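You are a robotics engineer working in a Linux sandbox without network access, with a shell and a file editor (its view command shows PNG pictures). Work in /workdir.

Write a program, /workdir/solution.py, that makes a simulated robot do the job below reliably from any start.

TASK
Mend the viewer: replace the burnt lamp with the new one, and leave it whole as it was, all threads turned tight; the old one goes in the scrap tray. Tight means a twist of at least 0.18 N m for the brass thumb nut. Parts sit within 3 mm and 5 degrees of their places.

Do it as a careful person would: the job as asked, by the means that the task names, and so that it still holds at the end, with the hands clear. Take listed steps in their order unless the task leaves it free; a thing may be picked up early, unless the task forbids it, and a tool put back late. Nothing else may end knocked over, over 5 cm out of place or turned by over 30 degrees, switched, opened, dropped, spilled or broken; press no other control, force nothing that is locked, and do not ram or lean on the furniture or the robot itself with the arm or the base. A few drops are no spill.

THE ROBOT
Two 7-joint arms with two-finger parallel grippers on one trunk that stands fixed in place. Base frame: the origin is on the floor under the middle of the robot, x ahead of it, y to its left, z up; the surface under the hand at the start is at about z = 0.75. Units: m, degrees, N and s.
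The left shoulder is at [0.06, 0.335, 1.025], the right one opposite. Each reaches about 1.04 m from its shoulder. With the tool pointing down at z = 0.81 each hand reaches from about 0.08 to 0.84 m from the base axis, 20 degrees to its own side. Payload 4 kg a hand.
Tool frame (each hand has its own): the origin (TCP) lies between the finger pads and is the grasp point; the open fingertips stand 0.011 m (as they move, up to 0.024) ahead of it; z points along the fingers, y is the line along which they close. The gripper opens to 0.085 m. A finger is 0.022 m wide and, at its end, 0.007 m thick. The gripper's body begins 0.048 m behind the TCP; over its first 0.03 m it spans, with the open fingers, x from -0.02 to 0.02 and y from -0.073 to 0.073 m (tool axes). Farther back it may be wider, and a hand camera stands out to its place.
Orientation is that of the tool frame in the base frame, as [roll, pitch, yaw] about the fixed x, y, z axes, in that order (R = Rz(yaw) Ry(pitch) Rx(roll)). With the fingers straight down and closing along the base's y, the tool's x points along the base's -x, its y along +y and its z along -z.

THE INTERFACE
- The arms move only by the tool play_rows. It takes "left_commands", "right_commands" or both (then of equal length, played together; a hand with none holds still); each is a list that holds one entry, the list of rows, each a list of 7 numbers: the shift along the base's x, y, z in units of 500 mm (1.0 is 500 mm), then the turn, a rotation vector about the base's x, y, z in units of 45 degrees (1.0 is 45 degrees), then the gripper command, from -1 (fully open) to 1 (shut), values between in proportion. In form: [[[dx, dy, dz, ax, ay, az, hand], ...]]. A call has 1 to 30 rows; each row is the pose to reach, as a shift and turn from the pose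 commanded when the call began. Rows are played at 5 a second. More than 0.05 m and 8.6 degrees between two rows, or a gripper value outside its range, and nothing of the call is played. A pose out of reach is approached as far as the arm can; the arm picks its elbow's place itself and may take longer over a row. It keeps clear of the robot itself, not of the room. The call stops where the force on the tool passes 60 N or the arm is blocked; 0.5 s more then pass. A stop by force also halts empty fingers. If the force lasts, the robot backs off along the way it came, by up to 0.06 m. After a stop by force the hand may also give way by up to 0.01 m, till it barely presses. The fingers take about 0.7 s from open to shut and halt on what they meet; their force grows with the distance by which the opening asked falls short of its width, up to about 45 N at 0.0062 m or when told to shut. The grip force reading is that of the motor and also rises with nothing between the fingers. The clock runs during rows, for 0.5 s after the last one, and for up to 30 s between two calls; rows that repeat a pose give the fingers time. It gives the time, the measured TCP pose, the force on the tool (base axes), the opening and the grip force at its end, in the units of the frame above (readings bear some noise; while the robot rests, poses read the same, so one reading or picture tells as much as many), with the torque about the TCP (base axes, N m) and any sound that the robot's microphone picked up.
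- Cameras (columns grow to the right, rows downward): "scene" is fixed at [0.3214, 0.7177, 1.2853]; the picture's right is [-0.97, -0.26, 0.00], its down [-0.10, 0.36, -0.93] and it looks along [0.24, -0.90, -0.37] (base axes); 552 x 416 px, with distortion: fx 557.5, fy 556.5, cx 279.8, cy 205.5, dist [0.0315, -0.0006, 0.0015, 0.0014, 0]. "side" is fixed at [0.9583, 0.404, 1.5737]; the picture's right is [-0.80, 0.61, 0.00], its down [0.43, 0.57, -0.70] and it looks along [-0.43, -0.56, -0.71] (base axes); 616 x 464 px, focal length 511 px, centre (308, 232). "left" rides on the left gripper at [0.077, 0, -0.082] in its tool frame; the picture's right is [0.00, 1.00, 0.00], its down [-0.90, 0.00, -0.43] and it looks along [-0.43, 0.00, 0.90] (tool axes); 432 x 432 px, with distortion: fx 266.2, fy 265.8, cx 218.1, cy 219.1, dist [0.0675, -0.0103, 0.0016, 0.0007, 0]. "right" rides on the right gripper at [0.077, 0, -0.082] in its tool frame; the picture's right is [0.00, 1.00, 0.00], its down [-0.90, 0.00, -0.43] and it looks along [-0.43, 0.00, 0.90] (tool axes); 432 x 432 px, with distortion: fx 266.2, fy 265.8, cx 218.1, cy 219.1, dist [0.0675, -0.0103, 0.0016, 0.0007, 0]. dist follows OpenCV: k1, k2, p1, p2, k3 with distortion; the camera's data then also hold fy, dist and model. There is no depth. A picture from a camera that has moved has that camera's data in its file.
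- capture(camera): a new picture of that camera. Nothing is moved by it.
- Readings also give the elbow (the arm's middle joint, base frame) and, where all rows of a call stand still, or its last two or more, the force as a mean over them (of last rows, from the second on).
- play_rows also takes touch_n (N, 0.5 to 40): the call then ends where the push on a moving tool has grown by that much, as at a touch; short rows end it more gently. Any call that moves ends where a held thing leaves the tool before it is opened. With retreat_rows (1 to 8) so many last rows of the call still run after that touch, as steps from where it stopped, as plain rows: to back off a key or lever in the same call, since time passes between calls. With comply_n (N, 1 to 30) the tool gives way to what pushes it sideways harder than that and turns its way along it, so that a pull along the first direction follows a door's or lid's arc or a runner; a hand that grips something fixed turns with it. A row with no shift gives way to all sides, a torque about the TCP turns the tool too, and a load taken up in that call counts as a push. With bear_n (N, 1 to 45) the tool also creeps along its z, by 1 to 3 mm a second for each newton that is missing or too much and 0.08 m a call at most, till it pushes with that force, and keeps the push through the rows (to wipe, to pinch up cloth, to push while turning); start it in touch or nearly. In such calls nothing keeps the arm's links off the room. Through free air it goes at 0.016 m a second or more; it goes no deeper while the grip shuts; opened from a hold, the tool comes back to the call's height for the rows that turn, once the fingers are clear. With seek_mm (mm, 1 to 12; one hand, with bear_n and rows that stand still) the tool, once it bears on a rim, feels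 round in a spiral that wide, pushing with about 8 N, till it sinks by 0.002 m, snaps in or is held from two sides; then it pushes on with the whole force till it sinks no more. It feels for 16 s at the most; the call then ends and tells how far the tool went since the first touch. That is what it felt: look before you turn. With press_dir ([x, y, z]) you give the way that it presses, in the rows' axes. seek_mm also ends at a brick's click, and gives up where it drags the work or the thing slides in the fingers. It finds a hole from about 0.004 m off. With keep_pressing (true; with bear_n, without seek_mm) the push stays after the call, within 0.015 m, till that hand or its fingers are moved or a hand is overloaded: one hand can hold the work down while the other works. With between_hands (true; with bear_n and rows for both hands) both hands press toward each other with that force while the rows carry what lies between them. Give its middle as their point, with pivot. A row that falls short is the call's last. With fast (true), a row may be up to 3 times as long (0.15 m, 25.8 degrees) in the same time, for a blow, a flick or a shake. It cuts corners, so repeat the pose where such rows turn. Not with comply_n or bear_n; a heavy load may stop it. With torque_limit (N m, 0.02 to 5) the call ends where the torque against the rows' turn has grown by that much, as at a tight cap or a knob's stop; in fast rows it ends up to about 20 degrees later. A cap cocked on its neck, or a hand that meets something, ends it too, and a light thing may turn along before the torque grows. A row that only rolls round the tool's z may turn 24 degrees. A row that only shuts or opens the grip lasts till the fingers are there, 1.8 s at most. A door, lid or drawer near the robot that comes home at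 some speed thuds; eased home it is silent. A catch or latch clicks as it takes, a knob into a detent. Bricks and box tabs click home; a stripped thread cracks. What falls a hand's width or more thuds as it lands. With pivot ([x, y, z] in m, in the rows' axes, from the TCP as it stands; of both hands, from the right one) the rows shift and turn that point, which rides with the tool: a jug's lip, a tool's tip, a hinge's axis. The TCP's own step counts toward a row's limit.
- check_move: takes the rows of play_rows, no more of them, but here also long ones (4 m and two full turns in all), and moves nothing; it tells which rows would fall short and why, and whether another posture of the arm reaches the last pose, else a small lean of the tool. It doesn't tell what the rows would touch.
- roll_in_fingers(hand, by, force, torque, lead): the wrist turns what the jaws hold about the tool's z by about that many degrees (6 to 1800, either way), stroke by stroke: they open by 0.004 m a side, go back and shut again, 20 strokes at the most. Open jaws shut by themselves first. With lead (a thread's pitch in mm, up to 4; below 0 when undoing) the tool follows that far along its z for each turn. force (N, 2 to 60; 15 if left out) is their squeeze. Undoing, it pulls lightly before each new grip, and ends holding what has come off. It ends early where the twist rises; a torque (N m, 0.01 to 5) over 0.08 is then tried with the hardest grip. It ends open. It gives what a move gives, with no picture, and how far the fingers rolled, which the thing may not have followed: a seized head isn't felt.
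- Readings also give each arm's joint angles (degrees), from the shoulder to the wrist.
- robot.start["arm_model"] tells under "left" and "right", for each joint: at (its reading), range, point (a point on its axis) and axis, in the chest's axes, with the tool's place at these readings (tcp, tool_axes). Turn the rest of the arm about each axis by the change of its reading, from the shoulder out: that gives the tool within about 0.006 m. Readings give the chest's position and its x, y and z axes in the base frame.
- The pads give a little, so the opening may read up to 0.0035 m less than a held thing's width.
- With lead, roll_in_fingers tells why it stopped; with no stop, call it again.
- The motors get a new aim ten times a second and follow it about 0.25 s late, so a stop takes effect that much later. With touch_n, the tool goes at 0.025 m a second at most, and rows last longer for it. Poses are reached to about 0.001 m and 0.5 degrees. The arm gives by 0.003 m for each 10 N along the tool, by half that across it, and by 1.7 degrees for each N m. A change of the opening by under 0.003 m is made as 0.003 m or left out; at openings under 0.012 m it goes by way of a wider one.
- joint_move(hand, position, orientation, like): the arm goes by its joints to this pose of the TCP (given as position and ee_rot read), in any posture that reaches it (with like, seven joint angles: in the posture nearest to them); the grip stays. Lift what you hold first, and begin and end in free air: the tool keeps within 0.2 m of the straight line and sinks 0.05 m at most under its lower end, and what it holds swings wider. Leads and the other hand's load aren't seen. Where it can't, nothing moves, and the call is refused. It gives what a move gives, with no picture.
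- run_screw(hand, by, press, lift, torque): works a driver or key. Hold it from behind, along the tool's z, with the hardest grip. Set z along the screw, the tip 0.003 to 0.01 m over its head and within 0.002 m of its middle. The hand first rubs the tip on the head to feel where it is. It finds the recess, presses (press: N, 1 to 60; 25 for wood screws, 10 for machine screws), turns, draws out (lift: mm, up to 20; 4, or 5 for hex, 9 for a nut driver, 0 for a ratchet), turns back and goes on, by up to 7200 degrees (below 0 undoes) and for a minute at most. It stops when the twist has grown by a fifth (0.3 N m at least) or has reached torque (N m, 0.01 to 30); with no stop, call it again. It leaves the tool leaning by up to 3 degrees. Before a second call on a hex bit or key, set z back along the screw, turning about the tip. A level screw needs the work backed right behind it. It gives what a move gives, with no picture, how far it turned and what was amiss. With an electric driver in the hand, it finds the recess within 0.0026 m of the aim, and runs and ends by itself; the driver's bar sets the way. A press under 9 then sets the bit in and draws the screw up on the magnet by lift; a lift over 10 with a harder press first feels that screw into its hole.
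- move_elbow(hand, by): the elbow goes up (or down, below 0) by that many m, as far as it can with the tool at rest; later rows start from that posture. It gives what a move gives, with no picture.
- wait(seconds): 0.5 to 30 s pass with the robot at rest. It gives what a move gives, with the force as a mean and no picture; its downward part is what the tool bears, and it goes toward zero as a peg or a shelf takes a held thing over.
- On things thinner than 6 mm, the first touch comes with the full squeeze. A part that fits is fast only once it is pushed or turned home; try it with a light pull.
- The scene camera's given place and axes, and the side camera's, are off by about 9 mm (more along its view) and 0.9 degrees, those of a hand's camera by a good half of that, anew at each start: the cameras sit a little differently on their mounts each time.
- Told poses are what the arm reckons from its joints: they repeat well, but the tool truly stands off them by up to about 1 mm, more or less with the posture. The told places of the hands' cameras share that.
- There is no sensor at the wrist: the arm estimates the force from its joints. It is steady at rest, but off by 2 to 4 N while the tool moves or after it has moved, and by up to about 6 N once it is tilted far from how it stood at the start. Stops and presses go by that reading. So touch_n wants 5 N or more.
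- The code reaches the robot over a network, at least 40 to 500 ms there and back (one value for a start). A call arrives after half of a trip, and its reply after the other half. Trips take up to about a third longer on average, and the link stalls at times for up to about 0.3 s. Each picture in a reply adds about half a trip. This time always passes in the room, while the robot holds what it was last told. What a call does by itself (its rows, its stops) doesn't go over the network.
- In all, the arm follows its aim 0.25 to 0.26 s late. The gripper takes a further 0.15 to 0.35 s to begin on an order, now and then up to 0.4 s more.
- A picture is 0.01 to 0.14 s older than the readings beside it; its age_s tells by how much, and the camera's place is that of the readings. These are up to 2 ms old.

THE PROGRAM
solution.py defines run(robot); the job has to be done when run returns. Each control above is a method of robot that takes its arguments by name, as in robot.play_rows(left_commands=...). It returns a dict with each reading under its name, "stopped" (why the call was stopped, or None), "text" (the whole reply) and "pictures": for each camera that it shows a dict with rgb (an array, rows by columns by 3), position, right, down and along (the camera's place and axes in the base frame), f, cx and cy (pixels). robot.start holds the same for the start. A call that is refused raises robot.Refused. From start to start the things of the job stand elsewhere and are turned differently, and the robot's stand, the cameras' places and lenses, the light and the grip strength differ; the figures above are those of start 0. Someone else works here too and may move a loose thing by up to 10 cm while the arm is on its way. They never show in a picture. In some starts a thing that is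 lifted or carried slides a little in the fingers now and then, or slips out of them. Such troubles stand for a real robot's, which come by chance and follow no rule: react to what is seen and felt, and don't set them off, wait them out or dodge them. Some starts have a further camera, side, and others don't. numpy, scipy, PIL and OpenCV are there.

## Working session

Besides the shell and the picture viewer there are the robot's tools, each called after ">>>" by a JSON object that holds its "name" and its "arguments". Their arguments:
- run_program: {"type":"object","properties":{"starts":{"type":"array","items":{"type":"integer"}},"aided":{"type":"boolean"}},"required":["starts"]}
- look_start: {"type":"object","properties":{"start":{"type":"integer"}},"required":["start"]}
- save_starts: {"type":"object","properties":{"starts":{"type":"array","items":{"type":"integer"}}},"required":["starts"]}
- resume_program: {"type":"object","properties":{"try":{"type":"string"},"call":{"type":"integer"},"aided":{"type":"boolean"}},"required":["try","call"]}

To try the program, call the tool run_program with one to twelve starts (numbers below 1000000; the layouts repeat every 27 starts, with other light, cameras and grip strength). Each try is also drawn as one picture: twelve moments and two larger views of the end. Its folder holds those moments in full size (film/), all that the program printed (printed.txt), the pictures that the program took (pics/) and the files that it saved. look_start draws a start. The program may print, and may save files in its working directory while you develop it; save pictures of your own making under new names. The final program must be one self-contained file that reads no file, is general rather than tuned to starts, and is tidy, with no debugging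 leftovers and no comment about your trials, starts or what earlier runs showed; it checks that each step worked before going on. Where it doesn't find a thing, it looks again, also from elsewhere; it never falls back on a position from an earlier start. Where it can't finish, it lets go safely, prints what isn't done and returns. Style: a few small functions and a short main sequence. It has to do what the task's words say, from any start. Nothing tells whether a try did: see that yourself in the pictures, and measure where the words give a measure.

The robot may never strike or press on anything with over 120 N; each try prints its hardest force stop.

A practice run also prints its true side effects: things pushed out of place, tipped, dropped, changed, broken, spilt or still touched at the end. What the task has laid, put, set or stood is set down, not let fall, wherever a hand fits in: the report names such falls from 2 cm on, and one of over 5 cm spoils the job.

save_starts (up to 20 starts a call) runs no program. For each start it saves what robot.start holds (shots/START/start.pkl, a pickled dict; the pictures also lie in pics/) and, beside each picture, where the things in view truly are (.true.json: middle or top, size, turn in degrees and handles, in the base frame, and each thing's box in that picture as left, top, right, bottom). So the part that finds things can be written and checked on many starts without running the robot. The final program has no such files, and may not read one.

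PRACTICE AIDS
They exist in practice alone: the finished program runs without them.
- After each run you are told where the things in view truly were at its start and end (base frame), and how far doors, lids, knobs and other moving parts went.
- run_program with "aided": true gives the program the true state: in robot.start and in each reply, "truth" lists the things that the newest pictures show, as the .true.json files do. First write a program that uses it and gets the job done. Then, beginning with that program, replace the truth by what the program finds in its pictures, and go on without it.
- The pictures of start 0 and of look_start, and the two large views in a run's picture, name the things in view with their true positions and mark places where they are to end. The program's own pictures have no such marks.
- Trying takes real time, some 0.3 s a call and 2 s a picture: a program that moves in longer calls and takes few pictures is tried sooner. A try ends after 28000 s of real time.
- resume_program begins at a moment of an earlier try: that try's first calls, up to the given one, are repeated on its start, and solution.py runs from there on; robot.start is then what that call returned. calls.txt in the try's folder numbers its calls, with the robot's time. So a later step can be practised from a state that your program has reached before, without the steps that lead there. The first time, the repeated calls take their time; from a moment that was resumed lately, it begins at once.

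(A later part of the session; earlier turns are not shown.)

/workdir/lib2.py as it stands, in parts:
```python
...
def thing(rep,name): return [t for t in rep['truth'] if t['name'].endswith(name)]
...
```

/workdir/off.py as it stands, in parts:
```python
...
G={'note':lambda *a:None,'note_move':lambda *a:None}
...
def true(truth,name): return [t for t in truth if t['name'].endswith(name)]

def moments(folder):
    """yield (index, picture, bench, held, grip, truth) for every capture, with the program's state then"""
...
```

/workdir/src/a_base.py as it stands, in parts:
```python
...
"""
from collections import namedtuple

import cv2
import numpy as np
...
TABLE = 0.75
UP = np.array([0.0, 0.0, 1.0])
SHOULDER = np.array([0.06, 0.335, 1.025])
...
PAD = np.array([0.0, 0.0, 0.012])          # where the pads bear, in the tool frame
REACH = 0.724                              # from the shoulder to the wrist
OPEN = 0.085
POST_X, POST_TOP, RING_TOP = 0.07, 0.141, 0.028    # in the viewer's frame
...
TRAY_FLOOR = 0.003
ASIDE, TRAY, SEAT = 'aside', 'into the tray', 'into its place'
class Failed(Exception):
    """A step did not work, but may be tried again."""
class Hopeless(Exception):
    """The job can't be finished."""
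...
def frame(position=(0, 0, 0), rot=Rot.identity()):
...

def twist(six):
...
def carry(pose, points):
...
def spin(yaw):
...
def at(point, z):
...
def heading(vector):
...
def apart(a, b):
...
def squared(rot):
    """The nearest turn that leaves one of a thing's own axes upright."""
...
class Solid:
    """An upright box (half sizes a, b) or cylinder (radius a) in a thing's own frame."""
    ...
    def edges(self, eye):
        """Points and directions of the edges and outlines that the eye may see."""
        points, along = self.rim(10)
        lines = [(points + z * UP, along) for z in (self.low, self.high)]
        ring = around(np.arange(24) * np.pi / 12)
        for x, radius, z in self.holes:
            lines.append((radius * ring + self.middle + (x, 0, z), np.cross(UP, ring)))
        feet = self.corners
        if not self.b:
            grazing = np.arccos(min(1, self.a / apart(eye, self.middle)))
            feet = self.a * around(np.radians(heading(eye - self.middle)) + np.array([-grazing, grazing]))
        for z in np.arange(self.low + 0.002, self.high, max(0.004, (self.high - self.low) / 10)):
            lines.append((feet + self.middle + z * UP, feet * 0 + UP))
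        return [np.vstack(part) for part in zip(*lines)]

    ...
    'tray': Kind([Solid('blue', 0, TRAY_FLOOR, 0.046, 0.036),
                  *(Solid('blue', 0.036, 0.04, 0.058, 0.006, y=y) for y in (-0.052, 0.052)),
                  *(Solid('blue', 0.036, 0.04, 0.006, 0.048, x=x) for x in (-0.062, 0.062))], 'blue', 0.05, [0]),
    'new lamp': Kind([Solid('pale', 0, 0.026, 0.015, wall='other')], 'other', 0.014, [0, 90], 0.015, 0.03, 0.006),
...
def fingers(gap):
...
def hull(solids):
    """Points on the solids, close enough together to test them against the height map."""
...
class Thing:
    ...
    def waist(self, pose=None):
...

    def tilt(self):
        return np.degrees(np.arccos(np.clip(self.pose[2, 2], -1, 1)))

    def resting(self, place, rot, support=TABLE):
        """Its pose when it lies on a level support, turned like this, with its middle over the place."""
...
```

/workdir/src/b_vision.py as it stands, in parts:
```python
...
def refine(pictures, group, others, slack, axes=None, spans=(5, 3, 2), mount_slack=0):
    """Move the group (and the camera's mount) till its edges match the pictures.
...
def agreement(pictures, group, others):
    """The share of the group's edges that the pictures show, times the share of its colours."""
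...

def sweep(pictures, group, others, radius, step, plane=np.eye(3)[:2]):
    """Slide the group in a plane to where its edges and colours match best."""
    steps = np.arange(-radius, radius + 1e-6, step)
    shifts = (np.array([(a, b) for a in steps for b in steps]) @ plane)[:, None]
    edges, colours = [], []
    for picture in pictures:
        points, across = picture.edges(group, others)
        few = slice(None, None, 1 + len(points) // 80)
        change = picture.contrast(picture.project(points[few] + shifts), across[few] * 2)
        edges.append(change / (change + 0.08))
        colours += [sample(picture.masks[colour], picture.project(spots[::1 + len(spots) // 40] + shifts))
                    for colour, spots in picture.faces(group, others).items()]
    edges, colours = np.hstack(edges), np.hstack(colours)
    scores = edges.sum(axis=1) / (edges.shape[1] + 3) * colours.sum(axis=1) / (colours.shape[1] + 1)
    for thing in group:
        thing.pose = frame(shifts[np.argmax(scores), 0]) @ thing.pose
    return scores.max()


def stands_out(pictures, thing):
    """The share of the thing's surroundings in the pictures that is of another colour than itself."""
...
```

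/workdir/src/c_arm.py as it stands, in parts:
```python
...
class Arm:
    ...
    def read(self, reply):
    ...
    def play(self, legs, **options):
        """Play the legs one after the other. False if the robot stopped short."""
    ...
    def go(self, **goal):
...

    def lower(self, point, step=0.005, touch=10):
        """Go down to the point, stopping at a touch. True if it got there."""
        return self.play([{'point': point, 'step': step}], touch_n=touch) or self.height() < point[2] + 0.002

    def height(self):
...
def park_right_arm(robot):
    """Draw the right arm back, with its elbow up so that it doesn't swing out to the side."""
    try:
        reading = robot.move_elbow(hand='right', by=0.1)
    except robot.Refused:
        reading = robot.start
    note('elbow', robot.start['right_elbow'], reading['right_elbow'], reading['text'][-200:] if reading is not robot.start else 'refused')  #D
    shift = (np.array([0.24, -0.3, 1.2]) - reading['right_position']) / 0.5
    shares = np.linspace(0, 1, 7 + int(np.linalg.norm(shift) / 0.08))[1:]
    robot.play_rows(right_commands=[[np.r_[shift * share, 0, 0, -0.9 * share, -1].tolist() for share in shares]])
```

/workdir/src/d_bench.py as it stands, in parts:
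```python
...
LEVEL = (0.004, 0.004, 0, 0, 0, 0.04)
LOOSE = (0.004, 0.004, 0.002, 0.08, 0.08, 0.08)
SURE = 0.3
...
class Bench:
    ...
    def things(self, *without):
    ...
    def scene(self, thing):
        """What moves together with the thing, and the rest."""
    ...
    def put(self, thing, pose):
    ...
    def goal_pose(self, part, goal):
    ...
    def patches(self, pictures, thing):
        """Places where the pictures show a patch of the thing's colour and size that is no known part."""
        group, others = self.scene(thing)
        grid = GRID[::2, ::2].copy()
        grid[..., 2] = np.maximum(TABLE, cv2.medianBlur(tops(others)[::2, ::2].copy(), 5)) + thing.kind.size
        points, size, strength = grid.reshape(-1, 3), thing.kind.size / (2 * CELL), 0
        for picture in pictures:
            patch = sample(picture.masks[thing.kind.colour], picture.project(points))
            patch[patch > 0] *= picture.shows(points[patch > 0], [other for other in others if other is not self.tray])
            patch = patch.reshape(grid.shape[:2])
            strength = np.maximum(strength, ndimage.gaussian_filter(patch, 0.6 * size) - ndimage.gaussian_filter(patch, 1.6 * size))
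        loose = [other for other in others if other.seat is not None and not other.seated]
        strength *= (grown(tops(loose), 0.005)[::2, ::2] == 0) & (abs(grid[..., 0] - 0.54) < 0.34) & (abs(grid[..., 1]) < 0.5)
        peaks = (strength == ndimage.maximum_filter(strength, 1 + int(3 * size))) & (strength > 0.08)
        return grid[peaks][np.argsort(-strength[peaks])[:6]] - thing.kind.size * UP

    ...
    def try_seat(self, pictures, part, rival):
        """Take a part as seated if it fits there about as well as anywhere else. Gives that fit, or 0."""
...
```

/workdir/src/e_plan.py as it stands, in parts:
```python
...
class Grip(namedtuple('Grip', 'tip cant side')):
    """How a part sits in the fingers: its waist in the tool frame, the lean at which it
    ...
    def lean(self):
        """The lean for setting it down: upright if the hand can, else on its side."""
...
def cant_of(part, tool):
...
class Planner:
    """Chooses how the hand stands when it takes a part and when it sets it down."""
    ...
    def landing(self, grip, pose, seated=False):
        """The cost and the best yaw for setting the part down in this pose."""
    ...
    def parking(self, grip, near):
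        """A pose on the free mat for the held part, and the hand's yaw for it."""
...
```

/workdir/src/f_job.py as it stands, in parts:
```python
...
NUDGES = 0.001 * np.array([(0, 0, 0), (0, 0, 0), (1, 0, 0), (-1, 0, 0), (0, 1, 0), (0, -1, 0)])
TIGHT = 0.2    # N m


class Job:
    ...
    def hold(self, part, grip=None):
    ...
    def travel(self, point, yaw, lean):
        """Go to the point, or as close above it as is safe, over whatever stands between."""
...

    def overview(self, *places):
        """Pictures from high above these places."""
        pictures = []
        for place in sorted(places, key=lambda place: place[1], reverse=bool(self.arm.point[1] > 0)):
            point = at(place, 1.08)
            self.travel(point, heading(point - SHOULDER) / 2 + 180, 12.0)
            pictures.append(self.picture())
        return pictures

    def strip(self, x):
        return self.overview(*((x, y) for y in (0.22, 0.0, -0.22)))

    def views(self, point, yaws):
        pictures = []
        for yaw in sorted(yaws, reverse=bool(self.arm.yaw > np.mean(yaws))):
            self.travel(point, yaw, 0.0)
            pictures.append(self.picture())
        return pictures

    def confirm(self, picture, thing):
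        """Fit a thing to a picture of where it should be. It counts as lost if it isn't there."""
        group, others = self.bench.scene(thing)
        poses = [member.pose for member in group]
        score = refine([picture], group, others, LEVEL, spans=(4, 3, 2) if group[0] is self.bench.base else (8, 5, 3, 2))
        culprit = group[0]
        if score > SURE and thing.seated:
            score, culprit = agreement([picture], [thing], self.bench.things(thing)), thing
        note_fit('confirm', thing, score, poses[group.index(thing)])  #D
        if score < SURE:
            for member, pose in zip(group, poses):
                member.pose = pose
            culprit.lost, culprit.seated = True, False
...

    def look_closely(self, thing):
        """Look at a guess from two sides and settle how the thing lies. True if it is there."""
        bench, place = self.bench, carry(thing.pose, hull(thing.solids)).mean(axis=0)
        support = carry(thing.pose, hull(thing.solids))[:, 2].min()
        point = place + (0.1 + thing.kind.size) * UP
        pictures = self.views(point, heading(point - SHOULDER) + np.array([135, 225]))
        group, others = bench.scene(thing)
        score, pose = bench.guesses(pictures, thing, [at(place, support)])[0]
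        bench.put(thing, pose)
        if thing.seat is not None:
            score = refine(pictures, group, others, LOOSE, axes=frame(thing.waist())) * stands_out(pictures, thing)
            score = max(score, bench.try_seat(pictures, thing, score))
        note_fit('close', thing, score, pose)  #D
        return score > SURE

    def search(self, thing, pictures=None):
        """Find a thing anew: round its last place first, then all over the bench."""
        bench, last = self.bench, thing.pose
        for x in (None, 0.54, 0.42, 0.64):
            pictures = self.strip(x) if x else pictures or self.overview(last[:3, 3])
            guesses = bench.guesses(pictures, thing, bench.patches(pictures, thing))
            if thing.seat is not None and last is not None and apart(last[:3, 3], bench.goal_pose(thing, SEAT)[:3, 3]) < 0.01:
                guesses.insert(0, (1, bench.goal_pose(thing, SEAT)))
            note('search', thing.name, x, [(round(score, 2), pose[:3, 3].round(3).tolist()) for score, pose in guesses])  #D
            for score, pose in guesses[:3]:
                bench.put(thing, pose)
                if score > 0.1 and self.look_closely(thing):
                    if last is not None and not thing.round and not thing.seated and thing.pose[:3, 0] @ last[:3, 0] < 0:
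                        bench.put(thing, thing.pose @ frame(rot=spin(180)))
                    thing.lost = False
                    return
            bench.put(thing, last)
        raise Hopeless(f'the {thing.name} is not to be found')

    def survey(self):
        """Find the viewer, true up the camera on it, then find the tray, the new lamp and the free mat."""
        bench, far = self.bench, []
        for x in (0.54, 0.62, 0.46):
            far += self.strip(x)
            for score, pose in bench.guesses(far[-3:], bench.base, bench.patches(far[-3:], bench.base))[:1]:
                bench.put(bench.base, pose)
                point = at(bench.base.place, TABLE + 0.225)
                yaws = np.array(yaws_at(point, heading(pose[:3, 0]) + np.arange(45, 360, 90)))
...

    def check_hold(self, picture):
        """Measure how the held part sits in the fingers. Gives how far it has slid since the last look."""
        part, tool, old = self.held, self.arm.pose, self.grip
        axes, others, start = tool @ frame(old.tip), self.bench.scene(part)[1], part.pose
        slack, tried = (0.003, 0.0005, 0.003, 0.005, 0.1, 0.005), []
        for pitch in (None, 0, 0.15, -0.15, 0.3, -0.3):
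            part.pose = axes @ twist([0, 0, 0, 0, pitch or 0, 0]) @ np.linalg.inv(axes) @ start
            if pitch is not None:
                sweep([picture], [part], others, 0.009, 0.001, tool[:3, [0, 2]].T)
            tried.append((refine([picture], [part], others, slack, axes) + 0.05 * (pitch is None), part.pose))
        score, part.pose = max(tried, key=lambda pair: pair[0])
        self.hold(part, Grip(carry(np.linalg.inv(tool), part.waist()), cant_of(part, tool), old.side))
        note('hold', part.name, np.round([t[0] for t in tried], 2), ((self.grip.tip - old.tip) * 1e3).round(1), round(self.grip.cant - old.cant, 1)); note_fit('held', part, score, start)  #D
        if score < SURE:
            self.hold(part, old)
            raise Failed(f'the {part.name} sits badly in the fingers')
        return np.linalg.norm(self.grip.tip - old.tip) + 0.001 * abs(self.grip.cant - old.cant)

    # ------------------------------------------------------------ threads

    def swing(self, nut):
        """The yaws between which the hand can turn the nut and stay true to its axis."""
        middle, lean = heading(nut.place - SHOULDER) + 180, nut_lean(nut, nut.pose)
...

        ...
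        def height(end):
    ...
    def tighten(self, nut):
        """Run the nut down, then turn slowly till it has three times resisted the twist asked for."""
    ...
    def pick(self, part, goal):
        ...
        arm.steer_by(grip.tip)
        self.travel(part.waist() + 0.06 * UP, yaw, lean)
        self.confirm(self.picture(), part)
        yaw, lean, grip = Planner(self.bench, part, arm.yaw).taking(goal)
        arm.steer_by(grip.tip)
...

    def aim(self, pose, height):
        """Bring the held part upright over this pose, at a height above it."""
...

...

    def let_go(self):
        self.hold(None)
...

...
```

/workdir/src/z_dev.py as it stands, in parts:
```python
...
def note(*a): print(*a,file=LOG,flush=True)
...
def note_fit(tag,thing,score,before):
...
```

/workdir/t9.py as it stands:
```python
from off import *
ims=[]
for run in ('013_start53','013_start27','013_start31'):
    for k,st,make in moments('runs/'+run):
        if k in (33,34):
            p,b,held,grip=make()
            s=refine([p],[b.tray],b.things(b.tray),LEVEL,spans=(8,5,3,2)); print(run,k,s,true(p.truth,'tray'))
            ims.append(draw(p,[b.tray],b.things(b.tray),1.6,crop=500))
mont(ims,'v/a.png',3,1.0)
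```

View /workdir/v/a.png

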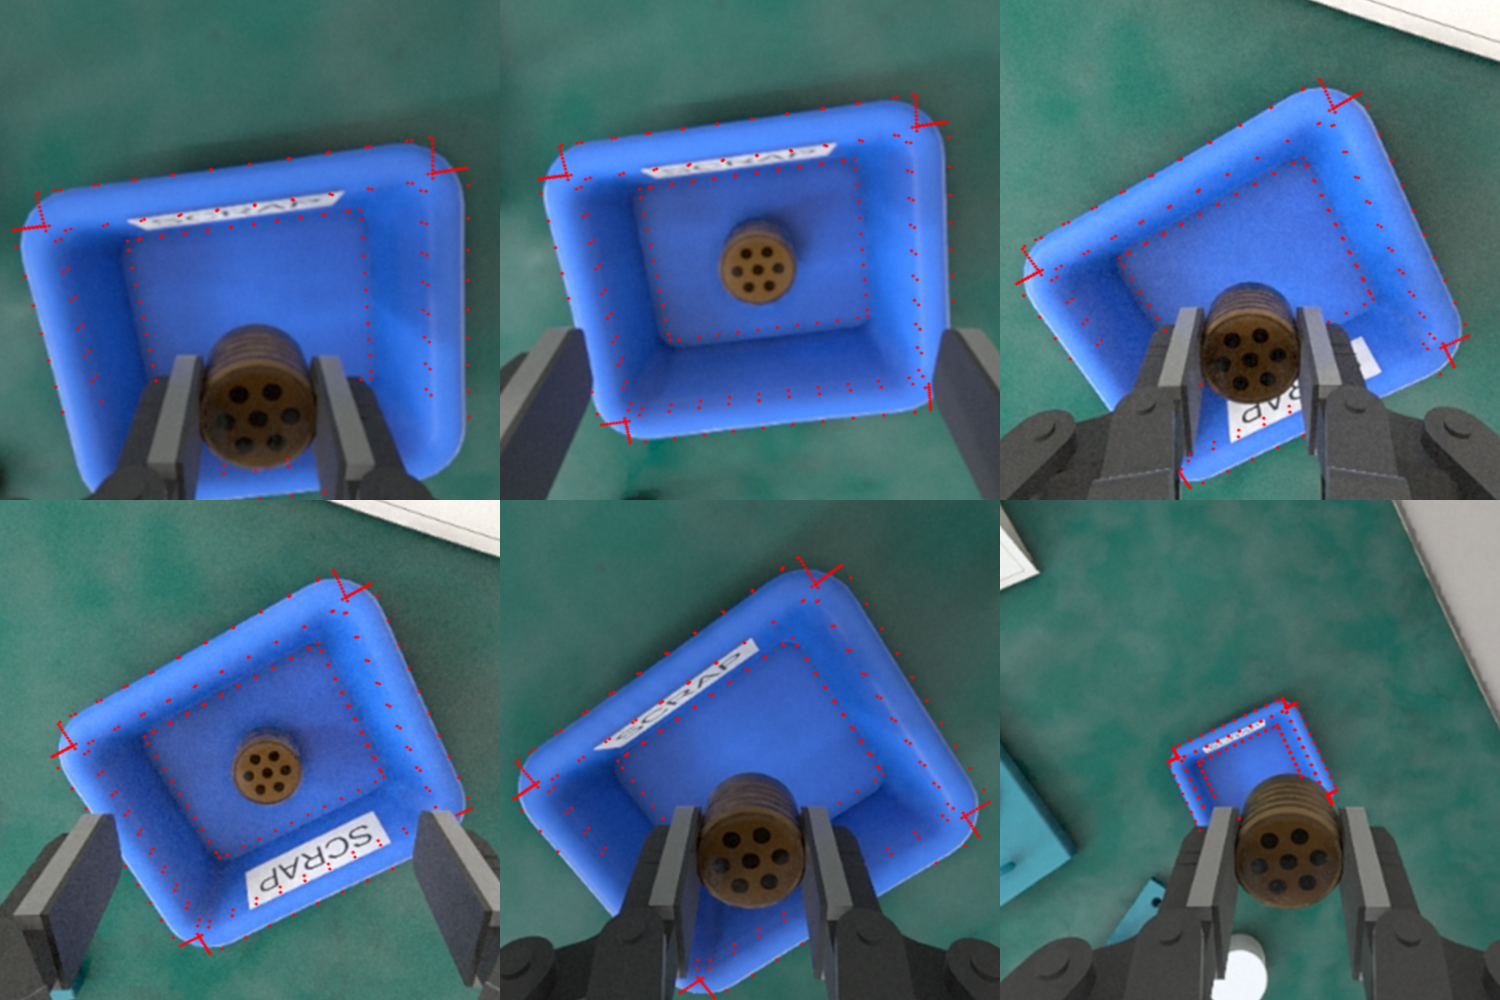

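```bash
cd /workdir && cp -r src v/src_013 && python3 - <<'E'
import re
def sub(f,a,b):
    s=open(f).read(); assert s.count(a)==1,(f,a,s.count(a)); open(f,'w').write(s.replace(a,b))
A,B,C,D,E,F=['src/'+n for n in ('a_base.py','b_vision.py','c_arm.py','d_bench.py','e_plan.py','f_job.py')]
sub(A,"from collections import namedtuple\n","from collections import namedtuple\nfrom itertools import product\n")
sub(A,"REACH = 0.724 ","RIGHT_HAND = np.array([0.24, -0.3, 1.2])   # where the other hand waits\nREACH = 0.724 ")
sub(A,"""        lines = [(points + z * UP, along) for z in (self.low, self.high)]
""","""        long = np.linalg.norm(along, axis=1) > 0.01
        lines = [(points[long] + z * UP, along[long]) for z in (self.low, self.high)]
""")
sub(A,"""                  *(Solid('blue', 0.036, 0.04, 0.058, 0.006, y=y) for y in (-0.052, 0.052)),
                  *(Solid('blue', 0.036, 0.04, 0.006, 0.048, x=x) for x in (-0.062, 0.062))], 'blue', 0.05, [0]),""",
"""                  *(Solid(None, 0.037, 0.038, 0.056, 0.0002, y=y) for y in (-0.0575, 0.0575)),
                  *(Solid(None, 0.037, 0.038, 0.0002, 0.046, x=x) for x in (-0.0675, 0.0675))], 'blue', 0.05, [0]),""")
sub(A,"""    def tilt(self):""","""    def shift(self, pose):
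        \"\"\"How far any of its points lies from where it would in this pose.\"\"\"
        return np.linalg.norm(carry(self.pose - pose, hull(self.solids)), axis=1).max()

    def mouth(self):
        \"\"\"How far above its seat the part first meets its post or ring.\"\"\"
        return (RING_TOP if self.round and not self.seat[0, 3] else POST_TOP) - self.seat[2, 3]

    def tilt(self):""")
sub(B,"""def sweep(pictures, group, others, radius, step, plane=np.eye(3)[:2]):
    \"\"\"Slide the group in a plane to where its edges and colours match best.\"\"\"
    steps = np.arange(-radius, radius + 1e-6, step)
    shifts = (np.array([(a, b) for a in steps for b in steps]) @ plane)[:, None]
""","""def sweep(pictures, group, others, radius, step, ways=np.eye(3)[:2]):
    \"\"\"Slide the group along these directions to where its edges and colours match best.\"\"\"
    steps = np.arange(-radius, radius + 1e-6, step)
    shifts = (np.array(list(product(steps, repeat=len(ways)))) @ ways)[:, None]
""")
sub(C,"""    def lower(self, point, step=0.005, touch=10):
        \"\"\"Go down to the point, stopping at a touch. True if it got there.\"\"\"
        return self.play([{'point': point, 'step': step}], touch_n=touch) or self.height() < point[2] + 0.002
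""","""    def lower(self, point, step=0.005, touch=10, within=0.002):
        \"\"\"Go down to the point, stopping at a touch. True if it got there, or nearly.\"\"\"
        return self.play([{'point': point, 'step': step}], touch_n=touch) or self.height() < point[2] + within
""")
sub(C,"np.array([0.24, -0.3, 1.2]) - reading","RIGHT_HAND - reading")
sub(D,"""        peaks = (strength""","""        strength *= np.linalg.norm((grid - RIGHT_HAND)[..., :2], axis=-1) > 0.17
        peaks = (strength""")
s=open(F).read()
def block(start,end,new):
    global s
    i=s.index(start); j=s.index(end,i); s=s[:i]+new+s[j:]
block("    def overview(","    def strip(",'''    def look(self, point, yaw, lean):
        """A picture from this point; a long part in the hand is held aside so that it hides less."""
        if self.held and not self.held.round:
            point = min((point + spin(yaw).apply((0.03, y, 0)) for y in (-0.085, 0.085)), key=lambda spot: apart(spot, SHOULDER))
        self.travel(point, yaw, lean)
        return self.picture()

    def overview(self, *places):
        """Pictures from high above these places."""
        points = sorted((at(place, 1.08) for place in places), key=lambda point: point[1], reverse=bool(self.arm.point[1] > 0))
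        return [self.look(point, heading(point - SHOULDER) / 2 + 180, 12.0) for point in points]

''')
block("    def views(","    def look_closely(",'''    def views(self, point, yaws):
        return [self.look(point, yaw, 0.0) for yaw in sorted(yaws, reverse=bool(self.arm.yaw > np.mean(yaws)))]

    def confirm(self, picture, thing):
        """Fit a thing to a picture of where it should be. It counts as lost if it isn't there."""
        bench = self.bench
        group, others = bench.scene(thing)
        lead, pose, culprit = group[0], group[0].pose, group[0]
        score = refine([picture], group, others, LEVEL, spans=(4, 3, 2) if lead is bench.base else (8, 5, 3, 2))
        if score > SURE and thing.seated:
            score, culprit = agreement([picture], [thing], bench.things(thing)), thing
        note_fit('confirm', thing, score, thing.pose if thing is not lead else pose); note('shift %.1f' % (1e3 * lead.shift(pose))) if lead is bench.base and lead.shift(pose) > 0.0012 else 0  #D
        if score < SURE or lead is bench.base and lead.shift(pose) < STILL:
            bench.put(lead, pose)
        if score < SURE:
            culprit.lost, culprit.seated = True, False
            raise Failed(f'the {culprit.name} is not where it should be')

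''')
s=s.replace('''            score = refine(pictures, group, others, LOOSE, axes=frame(thing.waist())) * stands_out(pictures, thing)
            score = max(score, bench.try_seat(pictures, thing, score))
''','''            leaning = refine(pictures, group, others, LOOSE, axes=frame(thing.waist())) * stands_out(pictures, thing)
            score, thing.pose = (leaning, thing.pose) if leaning > score + 0.12 else (score, pose)
            score = max(score, bench.try_seat(pictures, thing, score))
''')
block("    def search(","    def survey(",'''    def search(self, thing, pictures=None):
        """Find a thing anew: round its last place first, then all over the bench."""
        bench, last, thing.lost = self.bench, thing.pose, True
        for x in (None, 0.54, 0.42, 0.64):
            pictures = self.strip(x) if x else pictures or self.overview(last[:3, 3])
            guesses = bench.guesses(pictures, thing, bench.patches(pictures, thing))
            if thing.seat is not None and last is not None and apart(last[:3, 3], bench.goal_pose(thing, SEAT)[:3, 3]) < 0.01:
                guesses.insert(0, (1, bench.goal_pose(thing, SEAT)))
            note('search', thing.name, x, [(round(float(score), 2), pose[:3, 3].round(3).tolist()) for score, pose in guesses])  #D
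            try:
                for score, pose in guesses[:3]:
                    bench.put(thing, pose)
                    if score > 0.1 and self.look_closely(thing):
                        if last is not None and not thing.round and not thing.seated and thing.pose[:3, 0] @ last[:3, 0] < 0:
                            bench.put(thing, thing.pose @ frame(rot=spin(180)))
                        thing.lost = False
                        return
            finally:
                if thing.lost:
                    bench.put(thing, last)
        raise Hopeless(f'the {thing.name} is not to be found')

''')
block("    def check_hold(","    # ------------------------------------------------------------ threads",'''    def check_hold(self, picture):
        """See whether the held part has sunk or tipped in the fingers. Gives by how much; inf if it can't be made out."""
        part, tool = self.held, self.arm.pose
        start, others = part.pose, self.bench.scene(part)[1]
        axes, tried = frame(part.waist(), spin(self.arm.yaw)), []
        for pitch in (None, 0, 0.12, -0.12, 0.25, -0.25):
            part.pose = axes @ twist([0, 0, 0, 0, pitch or 0, 0]) @ np.linalg.inv(axes) @ start
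            if pitch is not None:
                sweep([picture], [part], others, 0.012, 0.001, [UP])
            score = refine([picture], [part], others, (0, 0.0005, 0.003, 0, 0.1, 0), axes)
            tried.append((score - 0.08 * (pitch is not None) - 0.06 * bool(pitch), part.pose))
        score, part.pose = max(tried, key=lambda pair: pair[0])
        part.pose = frame(min(0, axes[2, 3] - part.waist()[2]) * UP) @ part.pose
        moved = part.shift(start)
        note('hold', part.name, np.round([t[0] for t in tried], 2), 'sunk %.1f pitch %.1f moved %.1f' % (1e3 * (axes[2, 3] - part.waist()[2]), cant_of(part, tool) - self.grip.cant, moved * 1e3)); note_fit('held', part, score, start)  #D
        if score > SURE and moved > 0.0025:
            self.hold(part, Grip(carry(np.linalg.inv(tool), part.waist()), cant_of(part, tool), self.grip.side))
            return moved
        part.pose = start
        return 0 if score > SURE else np.inf

''')
s=s.replace('''        self.travel(part.waist() + 0.06 * UP, yaw, lean)
        self.confirm(self.picture(), part)
        yaw, lean, grip''','''        self.confirm(self.look(part.waist() + 0.06 * UP, yaw, lean), part)
        yaw, lean, grip''')
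block("    def aim(","    def let_go(",'''    def aim(self, pose, height, within=0.002):
        """Bring the held part upright over this pose, at a height above it."""
        part, arm = self.held, self.arm
        yaw = arm.yaw if part.round else arm.yaw + (heading(pose[:3, 0]) - self.grip.side - arm.yaw + 180) % 360 - 180
        point = part.waist(pose) + height * UP
        arm.go(point=at(point, max(point[2], arm.point[2])), yaw=yaw, lean=self.grip.lean())
        if arm.point[2] > point[2] + 0.001 and not arm.lower(point, within=within):
            raise Failed(f'the {part.name} met something on its way down')

    def slips_in(self, part, point):
        """Lower the held part till its waist is at this point. True if it went all the way."""
        arm = self.arm
        if part.name == 'nut':
            arm.lower(point - 0.002 * UP, 0.0015)
            return arm.height() < point[2] + 0.0012
        if not arm.lower(point + (part.mouth() - 0.005) * UP, 0.0015, 7) or self.check_hold(self.picture()) > 0.003:
            return False
        arm.lower(point)
        self.check_hold(self.picture())
        return part.waist()[2] < point[2] + 0.003 and part.tilt() < 6

    def insert(self, part):
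        """Put the held part onto its post or ring, feeling for the way in."""
        bench, arm = self.bench, self.arm
        self.aim(bench.goal_pose(part, SEAT), part.mouth() + 0.01)
        for nudge in NUDGES:
            if self.check_hold(self.picture()) == np.inf:
                break
            seat = frame(nudge) @ bench.goal_pose(part, SEAT)
            self.aim(seat, part.mouth() + 0.004)
            if self.slips_in(part, part.waist(seat)):
                part.seated = True
                return bench.put(bench.base, bench.base.pose)
            note('nudge', part.name)  #D
            arm.go(point=at(arm.point, part.waist(seat)[2] + part.mouth() + 0.01), step=0.01)
        raise Failed(f'the {part.name} does not go into its place')

    def set_down(self, part, pose, support):
        self.check_hold(self.picture())
        self.aim(pose, 0, within=0.012)
        pose = self.arm.pose @ self.grip.pose(part)
        part.pose = part.resting(carry(pose, hull(part.solids)).mean(axis=0), squared(Rot.from_matrix(pose[:3, :3])), support)

    def place(self, goal):
        part, bench, arm = self.held, self.bench, self.arm
        planner = Planner(bench, part, arm.yaw)
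        if goal == ASIDE:
            pose, yaw = planner.parking(self.grip, arm.point)
        else:
            pose = bench.goal_pose(part, goal)
            yaw = planner.landing(self.grip, pose, goal == SEAT)[1]
            picture = self.look(part.waist(pose) + (part.mouth() + 0.03) * UP, yaw, self.grip.lean())
            self.check_hold(picture)
            self.confirm(picture, bench.base if goal == SEAT else bench.tray)
            pose = bench.goal_pose(part, goal)
        self.travel(part.waist(pose), yaw, self.grip.lean())
        if goal == SEAT:
            self.insert(part)
            if part.name == 'nut':
                self.tighten(part)
        else:
            self.set_down(part, pose, TABLE + TRAY_FLOOR * (goal == TRAY))
        self.let_go()
        self.confirm(self.look(part.waist() + 0.06 * UP, arm.yaw, arm.lean), part)

''')
s=s.replace("TIGHT = 0.2    # N m\n","TIGHT = 0.2       # N m\nSTILL = 0.0016    # one picture can't tell a smaller shift of the viewer from none\n")
open(F,'w').write(s)
E
python3 t9.py | cut -c1-40
cat > t10.py <<'E'
from off import *
import sys
class FA: pass
def noted(*a):
    if a[0]=='hold': print(K,*a,end=' ')
def nf(tag,thing,score,before):
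    top=max(s.high for s in thing.solids); c=carry(thing.pose,UP*top/2); c0=carry(before,UP*top/2)
    t=min(true(P.truth,thing.name.split()[-1]),key=lambda t:np.linalg.norm(c-t['centre']))
    print('| err',((c-t['centre'])*1e3).round(1),'tilt %.0f/%.0f'%(thing.tilt(),t['tilt']))
G['note']=noted; G['note_fit']=nf
for run in sys.argv[1:]:
    print(run); first={}
    for k,st,make in moments('runs/'+run):
        if st['held'] is None: first={}; continue
        p,b,held,grip=make()
        if not true(p.truth,held.name.split()[-1]): continue
        grip,n=first.setdefault('g',[grip,0]); first['g'][1]+=1
        if n>(3 if held.name!='plate' else 1): continue
        j=Job.__new__(Job); j.bench=b; j.held=held; j.grip=grip; j.arm=FA(); j.arm.pose=p.tool; j.arm.yaw=heading(p.tool[:3,1])-90; j.arm.steer_by=lambda t:0
        held.pose=p.tool@grip.pose(held); K,P=k,p
        j.check_hold(p)
E
python3 t10.py 013_start53 013_start27 013_start31 | sed 's/  */ /g'
```

```text
013_start53 33 0.45698939664377936 [{'na
013_start53 34 0.44501309508230735 [{'na
013_start27 33 0.5475565587969704 [{'nam
013_start27 34 0.5421371446391353 [{'nam
013_start31 33 0.5424620720500286 [{'nam
013_start31 34 0.6829909523883869 [{'nam
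013_start53
12 hold nut [0.67 0.59 0.53 0.55 0.53 0.54] sunk 0.0 pitch 1.3 moved 0.6 | err [0.2 1.2 0.3] tilt 1/0
15 hold nut [0.68 0.59 0.53 0.54 0.53 0.56] sunk 0.0 pitch 4.0 moved 1.2 | err [-0.5 0.8 -0.2] tilt 4/2
18 hold bridge [0.59 0.51 0.4 0.17 0.1 0.08] sunk 0.9 pitch 0.4 moved 1.4 | err [-1.4 0.7 -0.3] tilt 0/0
21 hold sleeve [0.67 0.59 0.53 0.52 0.31 0.32] sunk 0.0 pitch 1.5 moved 1.0 | err [ 0.2 1.1 -0.5] tilt 1/0
24 hold sleeve [0.63 0.55 0.38 0.5 0.25 0.31] sunk 0.0 pitch 0.7 moved 0.6 | err [-0.4 1. 0.5] tilt 0/0
27 hold plate [0.55 0.46 0.24 0.32 0.09 0.26] sunk 0.0 pitch 0.7 moved 1.2 | err [-0.6 0.2 0.3] tilt 1/0
30 hold diffuser [0.56 0.45 0.31 0.42 0.09 0.37] sunk 0.0 pitch 2.5 moved 1.6 | err [-0. -0.4 -0.8] tilt 3/0
33 hold burnt lamp [0.58 0.39 0.32 0.44 0.27 0.44] sunk 0.0 pitch 9.0 moved 3.3 | err [-0. -0.2 -0.4] tilt 9/0
36 hold new lamp [0.51 0.41 0.31 0.39 0.2 0.43] sunk 0.0 pitch 2.9 moved 1.2 | err [ 2. -0.5 0.9] tilt 3/0
37 hold new lamp [0.55 0.48 0.38 0.38 0.27 0.42] sunk 0.0 pitch 1.6 moved 0.6 | err [ 0.8 -0.8 1.4] tilt 3/5
38 hold new lamp [0.57 0.49 0.38 0.42 0.36 0.46] sunk 0.0 pitch 1.5 moved 0.8 | err [ 1.8 -0.2 0.9] tilt 4/5
39 hold new lamp [0.56 0.48 0.37 0.4 0.36 0.45] sunk 0.0 pitch 1.4 moved 0.7 | err [ 1.9 -0.3 0.9] tilt 4/5
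47 hold diffuser [0.63 0.55 0.44 0.52 0.18 0.06] sunk 0.0 pitch 0.1 moved 0.0 | err [-0.4 0.2 -0.5] tilt 0/0
48 hold diffuser [0.75 0.67 0.58 0.53 0.22 0.11] sunk 0.0 pitch 0.3 moved 0.2 | err [-0.6 0.4 -0.8] tilt 1/0
49 hold diffuser [0.75 0.67 0.58 0.55 0.17 0.51] sunk 0.0 pitch 0.3 moved 0.2 | err [-0.4 0.9 0. ] tilt 0/0
50 hold diffuser [0.75 0.67 0.6 0.52 0.19 0.53] sunk 0.0 pitch 0.3 moved 0.2 | err [-0.3 1. 0.1] tilt 1/0
53 hold plate [ 0.65 0.57 0.19 0.26 -0.01 0.25] sunk 0.0 pitch -1.1 moved 1.8 | err [-0.5 0.5 -1.1] tilt 1/0
54 hold plate [0.46 0.45 0.22 0.3 0.11 0.2 ] sunk 3.4 pitch 2.6 moved 7.3 | err [-1.8 0.2 3.4] tilt 9/12
013_start27
12 hold nut [0.72 0.65 0.59 0.58 0.57 0.58] sunk 0.6 pitch 1.8 moved 1.1 | err [-0.1 -0.3 -0.1] tilt 1/0
15 hold nut [0.75 0.67 0.61 0.61 0.6 0.62] sunk 0.0 pitch 1.5 moved 0.8 | err [ 0.1 -0.5 -0.9] tilt 1/0
18 hold bridge [0.63 0.55 0.25 0.19 0.13 0.2 ] sunk 0.0 pitch 0.6 moved 1.1 | err [ 1.2 -0.1 -0.2] tilt 1/0
21 hold sleeve [0.72 0.64 0.52 0.6 0.39 0.39] sunk 0.0 pitch 0.2 moved 0.1 | err [ 1.1 -0.7 -1.3] tilt 0/0
24 hold sleeve [0.76 0.68 0.62 0.63 0.44 0.5 ] sunk 0.0 pitch -0.2 moved 0.4 | err [ 0.7 0. -1.5] tilt 0/0
27 hold plate [0.43 0.3 0.3 0.44 0.11 0.3 ] sunk 0.0 pitch 2.0 moved 3.1 | err [ 1.6 -0.2 -1.2] tilt 2/0
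30 hold diffuser [0.78 0.7 0.63 0.61 0.24 0.17] sunk 0.0 pitch -0.0 moved 0.1 | err [ 0.8 -0.1 0.6] tilt 0/0
33 hold burnt lamp [0.69 0.6 0.35 0.58 0.33 0.54] sunk 0.0 pitch 3.4 moved 1.4 | err [ 0.8 -0.3 -0.2] tilt 3/0
36 hold new lamp [0.57 0.51 0.37 0.5 0.38 0.56] sunk 0.0 pitch 3.6 moved 1.4 | err [ 0.6 0.8 -2.1] tilt 4/1
37 hold new lamp [0.6 0.52 0.37 0.5 0.38 0.52] sunk 0.0 pitch 4.0 moved 1.5 | err [-0.1 0.1 -2.5] tilt 5/1
38 hold new lamp [0.65 0.57 0.48 0.5 0.45 0.54] sunk 0.0 pitch 3.2 moved 1.2 | err [-0. 0.8 -2.8] tilt 5/2
39 hold new lamp [0.6 0.51 0.42 0.51 0.45 0.53] sunk 0.0 pitch -2.5 moved 1.0 | err [ 1.2 0.4 -2. ] tilt 1/2
42 hold diffuser [0.69 0.62 0.52 0.52 0.19 0.16] sunk 0.0 pitch -1.2 moved 0.8 | err [ 1.4 0. -0.9] tilt 1/0
43 hold diffuser [0.76 0.68 0.6 0.6 0.27 0.55] sunk 0.0 pitch -0.1 moved 0.2 | err [ 0.8 0.2 -0.5] tilt 1/1
44 hold diffuser [0.7 0.62 0.53 0.47 0.21 0.36] sunk 0.0 pitch -0.1 moved 0.5 | err [ 0.7 -0.6 -0.2] tilt 1/1
45 hold diffuser [0.69 0.61 0.52 0.46 0.22 0.39] sunk 0.0 pitch -0.1 moved 0.5 | err [ 0.7 -0.6 -0.3] tilt 0/0
48 hold plate [0.51 0.26 0.31 0.37 0.06 0.34] sunk 0.0 pitch 1.9 moved 2.9 | err [ 1.8 -0.8 -1. ] tilt 2/0
49 hold plate [0.58 0.5 0.3 0.36 0.07 0.49] sunk 0.7 pitch 1.4 moved 2.8 | err [ 1.3 0.3 -1.2] tilt 11/12
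013_start31
12 hold nut [0.49 0.41 0.35 0.36 0.35 0.38] sunk 0.6 pitch 0.6 moved 0.9 | err [ 0. 0.4 -0.1] tilt 1/0
15 hold nut [0.73 0.65 0.58 0.59 0.58 0.6 ] sunk 0.0 pitch 0.9 moved 0.7 | err [-0. 1.1 -0.3] tilt 1/0
18 hold bridge [0.64 0.56 0.2 0.2 0.12 0.13] sunk 0.6 pitch 0.5 moved 1.4 | err [-0.8 -0.1 -0.6] tilt 1/1
21 hold sleeve [0.72 0.64 0.58 0.58 0.32 0.39] sunk 0.0 pitch 0.1 moved 0.1 | err [-1. 0.9 -0. ] tilt 0/0
24 hold sleeve [0.71 0.63 0.59 0.59 0.34 0.35] sunk 0.1 pitch 0.8 moved 0.5 | err [-0.9 0.7 0.5] tilt 1/0
27 hold plate [0.53 0.45 0.25 0.32 0.16 0.23] sunk 0.2 pitch 0.4 moved 1.0 | err [0.2 0.5 0.4] tilt 0/0
30 hold diffuser [0.79 0.71 0.64 0.65 0.33 0.56] sunk 0.4 pitch 0.4 moved 0.6 | err [-0. 0.6 -0.1] tilt 0/1
33 hold burnt lamp [0.67 0.59 0.42 0.52 0.32 0.52] sunk 0.6 pitch 3.6 moved 1.8 | err [-0.9 0.7 0.5] tilt 1/3
34 hold burnt lamp [0.77 0.69 0.64 0.61 0.5 0.6 ] sunk 0.9 pitch 1.7 moved 1.6 | err [-0.2 -0.1 -0.4] tilt 17/19
35 hold burnt lamp [0.72 0.63 0.51 0.62 0.46 0.61] sunk 0.3 pitch 1.6 moved 0.9 | err [-0.1 -0. 0.8] tilt 12/13
36 hold burnt lamp [0.72 0.65 0.6 0.57 0.38 0.55] sunk 0.9 pitch 1.7 moved 1.4 | err [-0.3 1.1 -0.2] tilt 12/12
40 hold burnt lamp [0.62 0.54 0.5 0.48 0.29 0.44] sunk 0.4 pitch 4.4 moved 1.9 | err [-0.4 0.7 0.8] tilt 4/0
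43 hold new lamp [0.67 0.63 0.54 0.61 0.39 0.55] sunk 0.8 pitch -2.9 moved 1.8 | err [-1. 1.1 -0.1] tilt 3/0
44 hold new lamp [0.68 0.61 0.55 0.59 0.42 0.47] sunk 1.2 pitch -3.0 moved 2.1 | err [-0.4 0.8 -1.1] tilt 1/2
45 hold new lamp [0.72 0.67 0.59 0.63 0.51 0.47] sunk 1.2 pitch -2.9 moved 2.1 | err [-0.6 1.1 -0.4] tilt 13/10
46 hold new lamp [0.73 0.65 0.57 0.61 0.42 0.53] sunk 1.1 pitch 1.6 moved 1.6 | err [-0.7 1.1 -1.1] tilt 8/10
62 hold new lamp [0.53 0.45 0.32 0.45 0.33 0.49] sunk 1.3 pitch -0.7 moved 1.5 | err [ 1.2 -0.2 1.3] tilt 1/0
63 hold new lamp [0.53 0.45 0.39 0.44 0.39 0.46] sunk 1.3 pitch -0.7 moved 1.5 | err [ 0.7 -0.2 0.6] tilt 3/2
64 hold new lamp [0.63 0.55 0.49 0.53 0.5 0.52] sunk 1.4 pitch -0.9 moved 1.7 | err [1.3 0.2 0.6] tilt 2/2
65 hold new lamp [0.6 0.52 0.48 0.54 0.46 0.54] sunk 1.3 pitch -0.7 moved 1.5 | err [1.1 0.1 0.5] tilt 2/2
75 hold diffuser [0.68 0.6 0.5 0.54 0.2 0.52] sunk 0.0 pitch -0.0 moved 0.1 | err [0.1 0.4 0. ] tilt 0/0
76 hold diffuser [0.71 0.63 0.55 0.56 0.25 0.56] sunk 0.0 pitch 0.2 moved 0.2 | err [-0.6 -0. -0.3] tilt 0/0
77 hold diffuser [0.73 0.65 0.57 0.55 0.27 0.55] sunk 0.0 pitch 0.3 moved 0.4 | err [ 0.4 0.6 -0.4] tilt 0/0
78 hold diffuser [0.68 0.6 0.51 0.54 0.24 0.28] sunk 0.0 pitch 0.1 moved 0.1 | err [-0.1 -0.1 0. ] tilt 0/0
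81 hold plate [0.61 0.53 0.3 0.5 0.03 0.27] sunk 0.0 pitch -0.5 moved 1.0 | err [0.1 0.3 0. ] tilt 2/2
82 hold plate [0.63 0.54 0.13 0.36 0.02 0.32] sunk 0.0 pitch 0.2 moved 0.4 | err [ 0.2 0. -0.5] tilt 14/14
```

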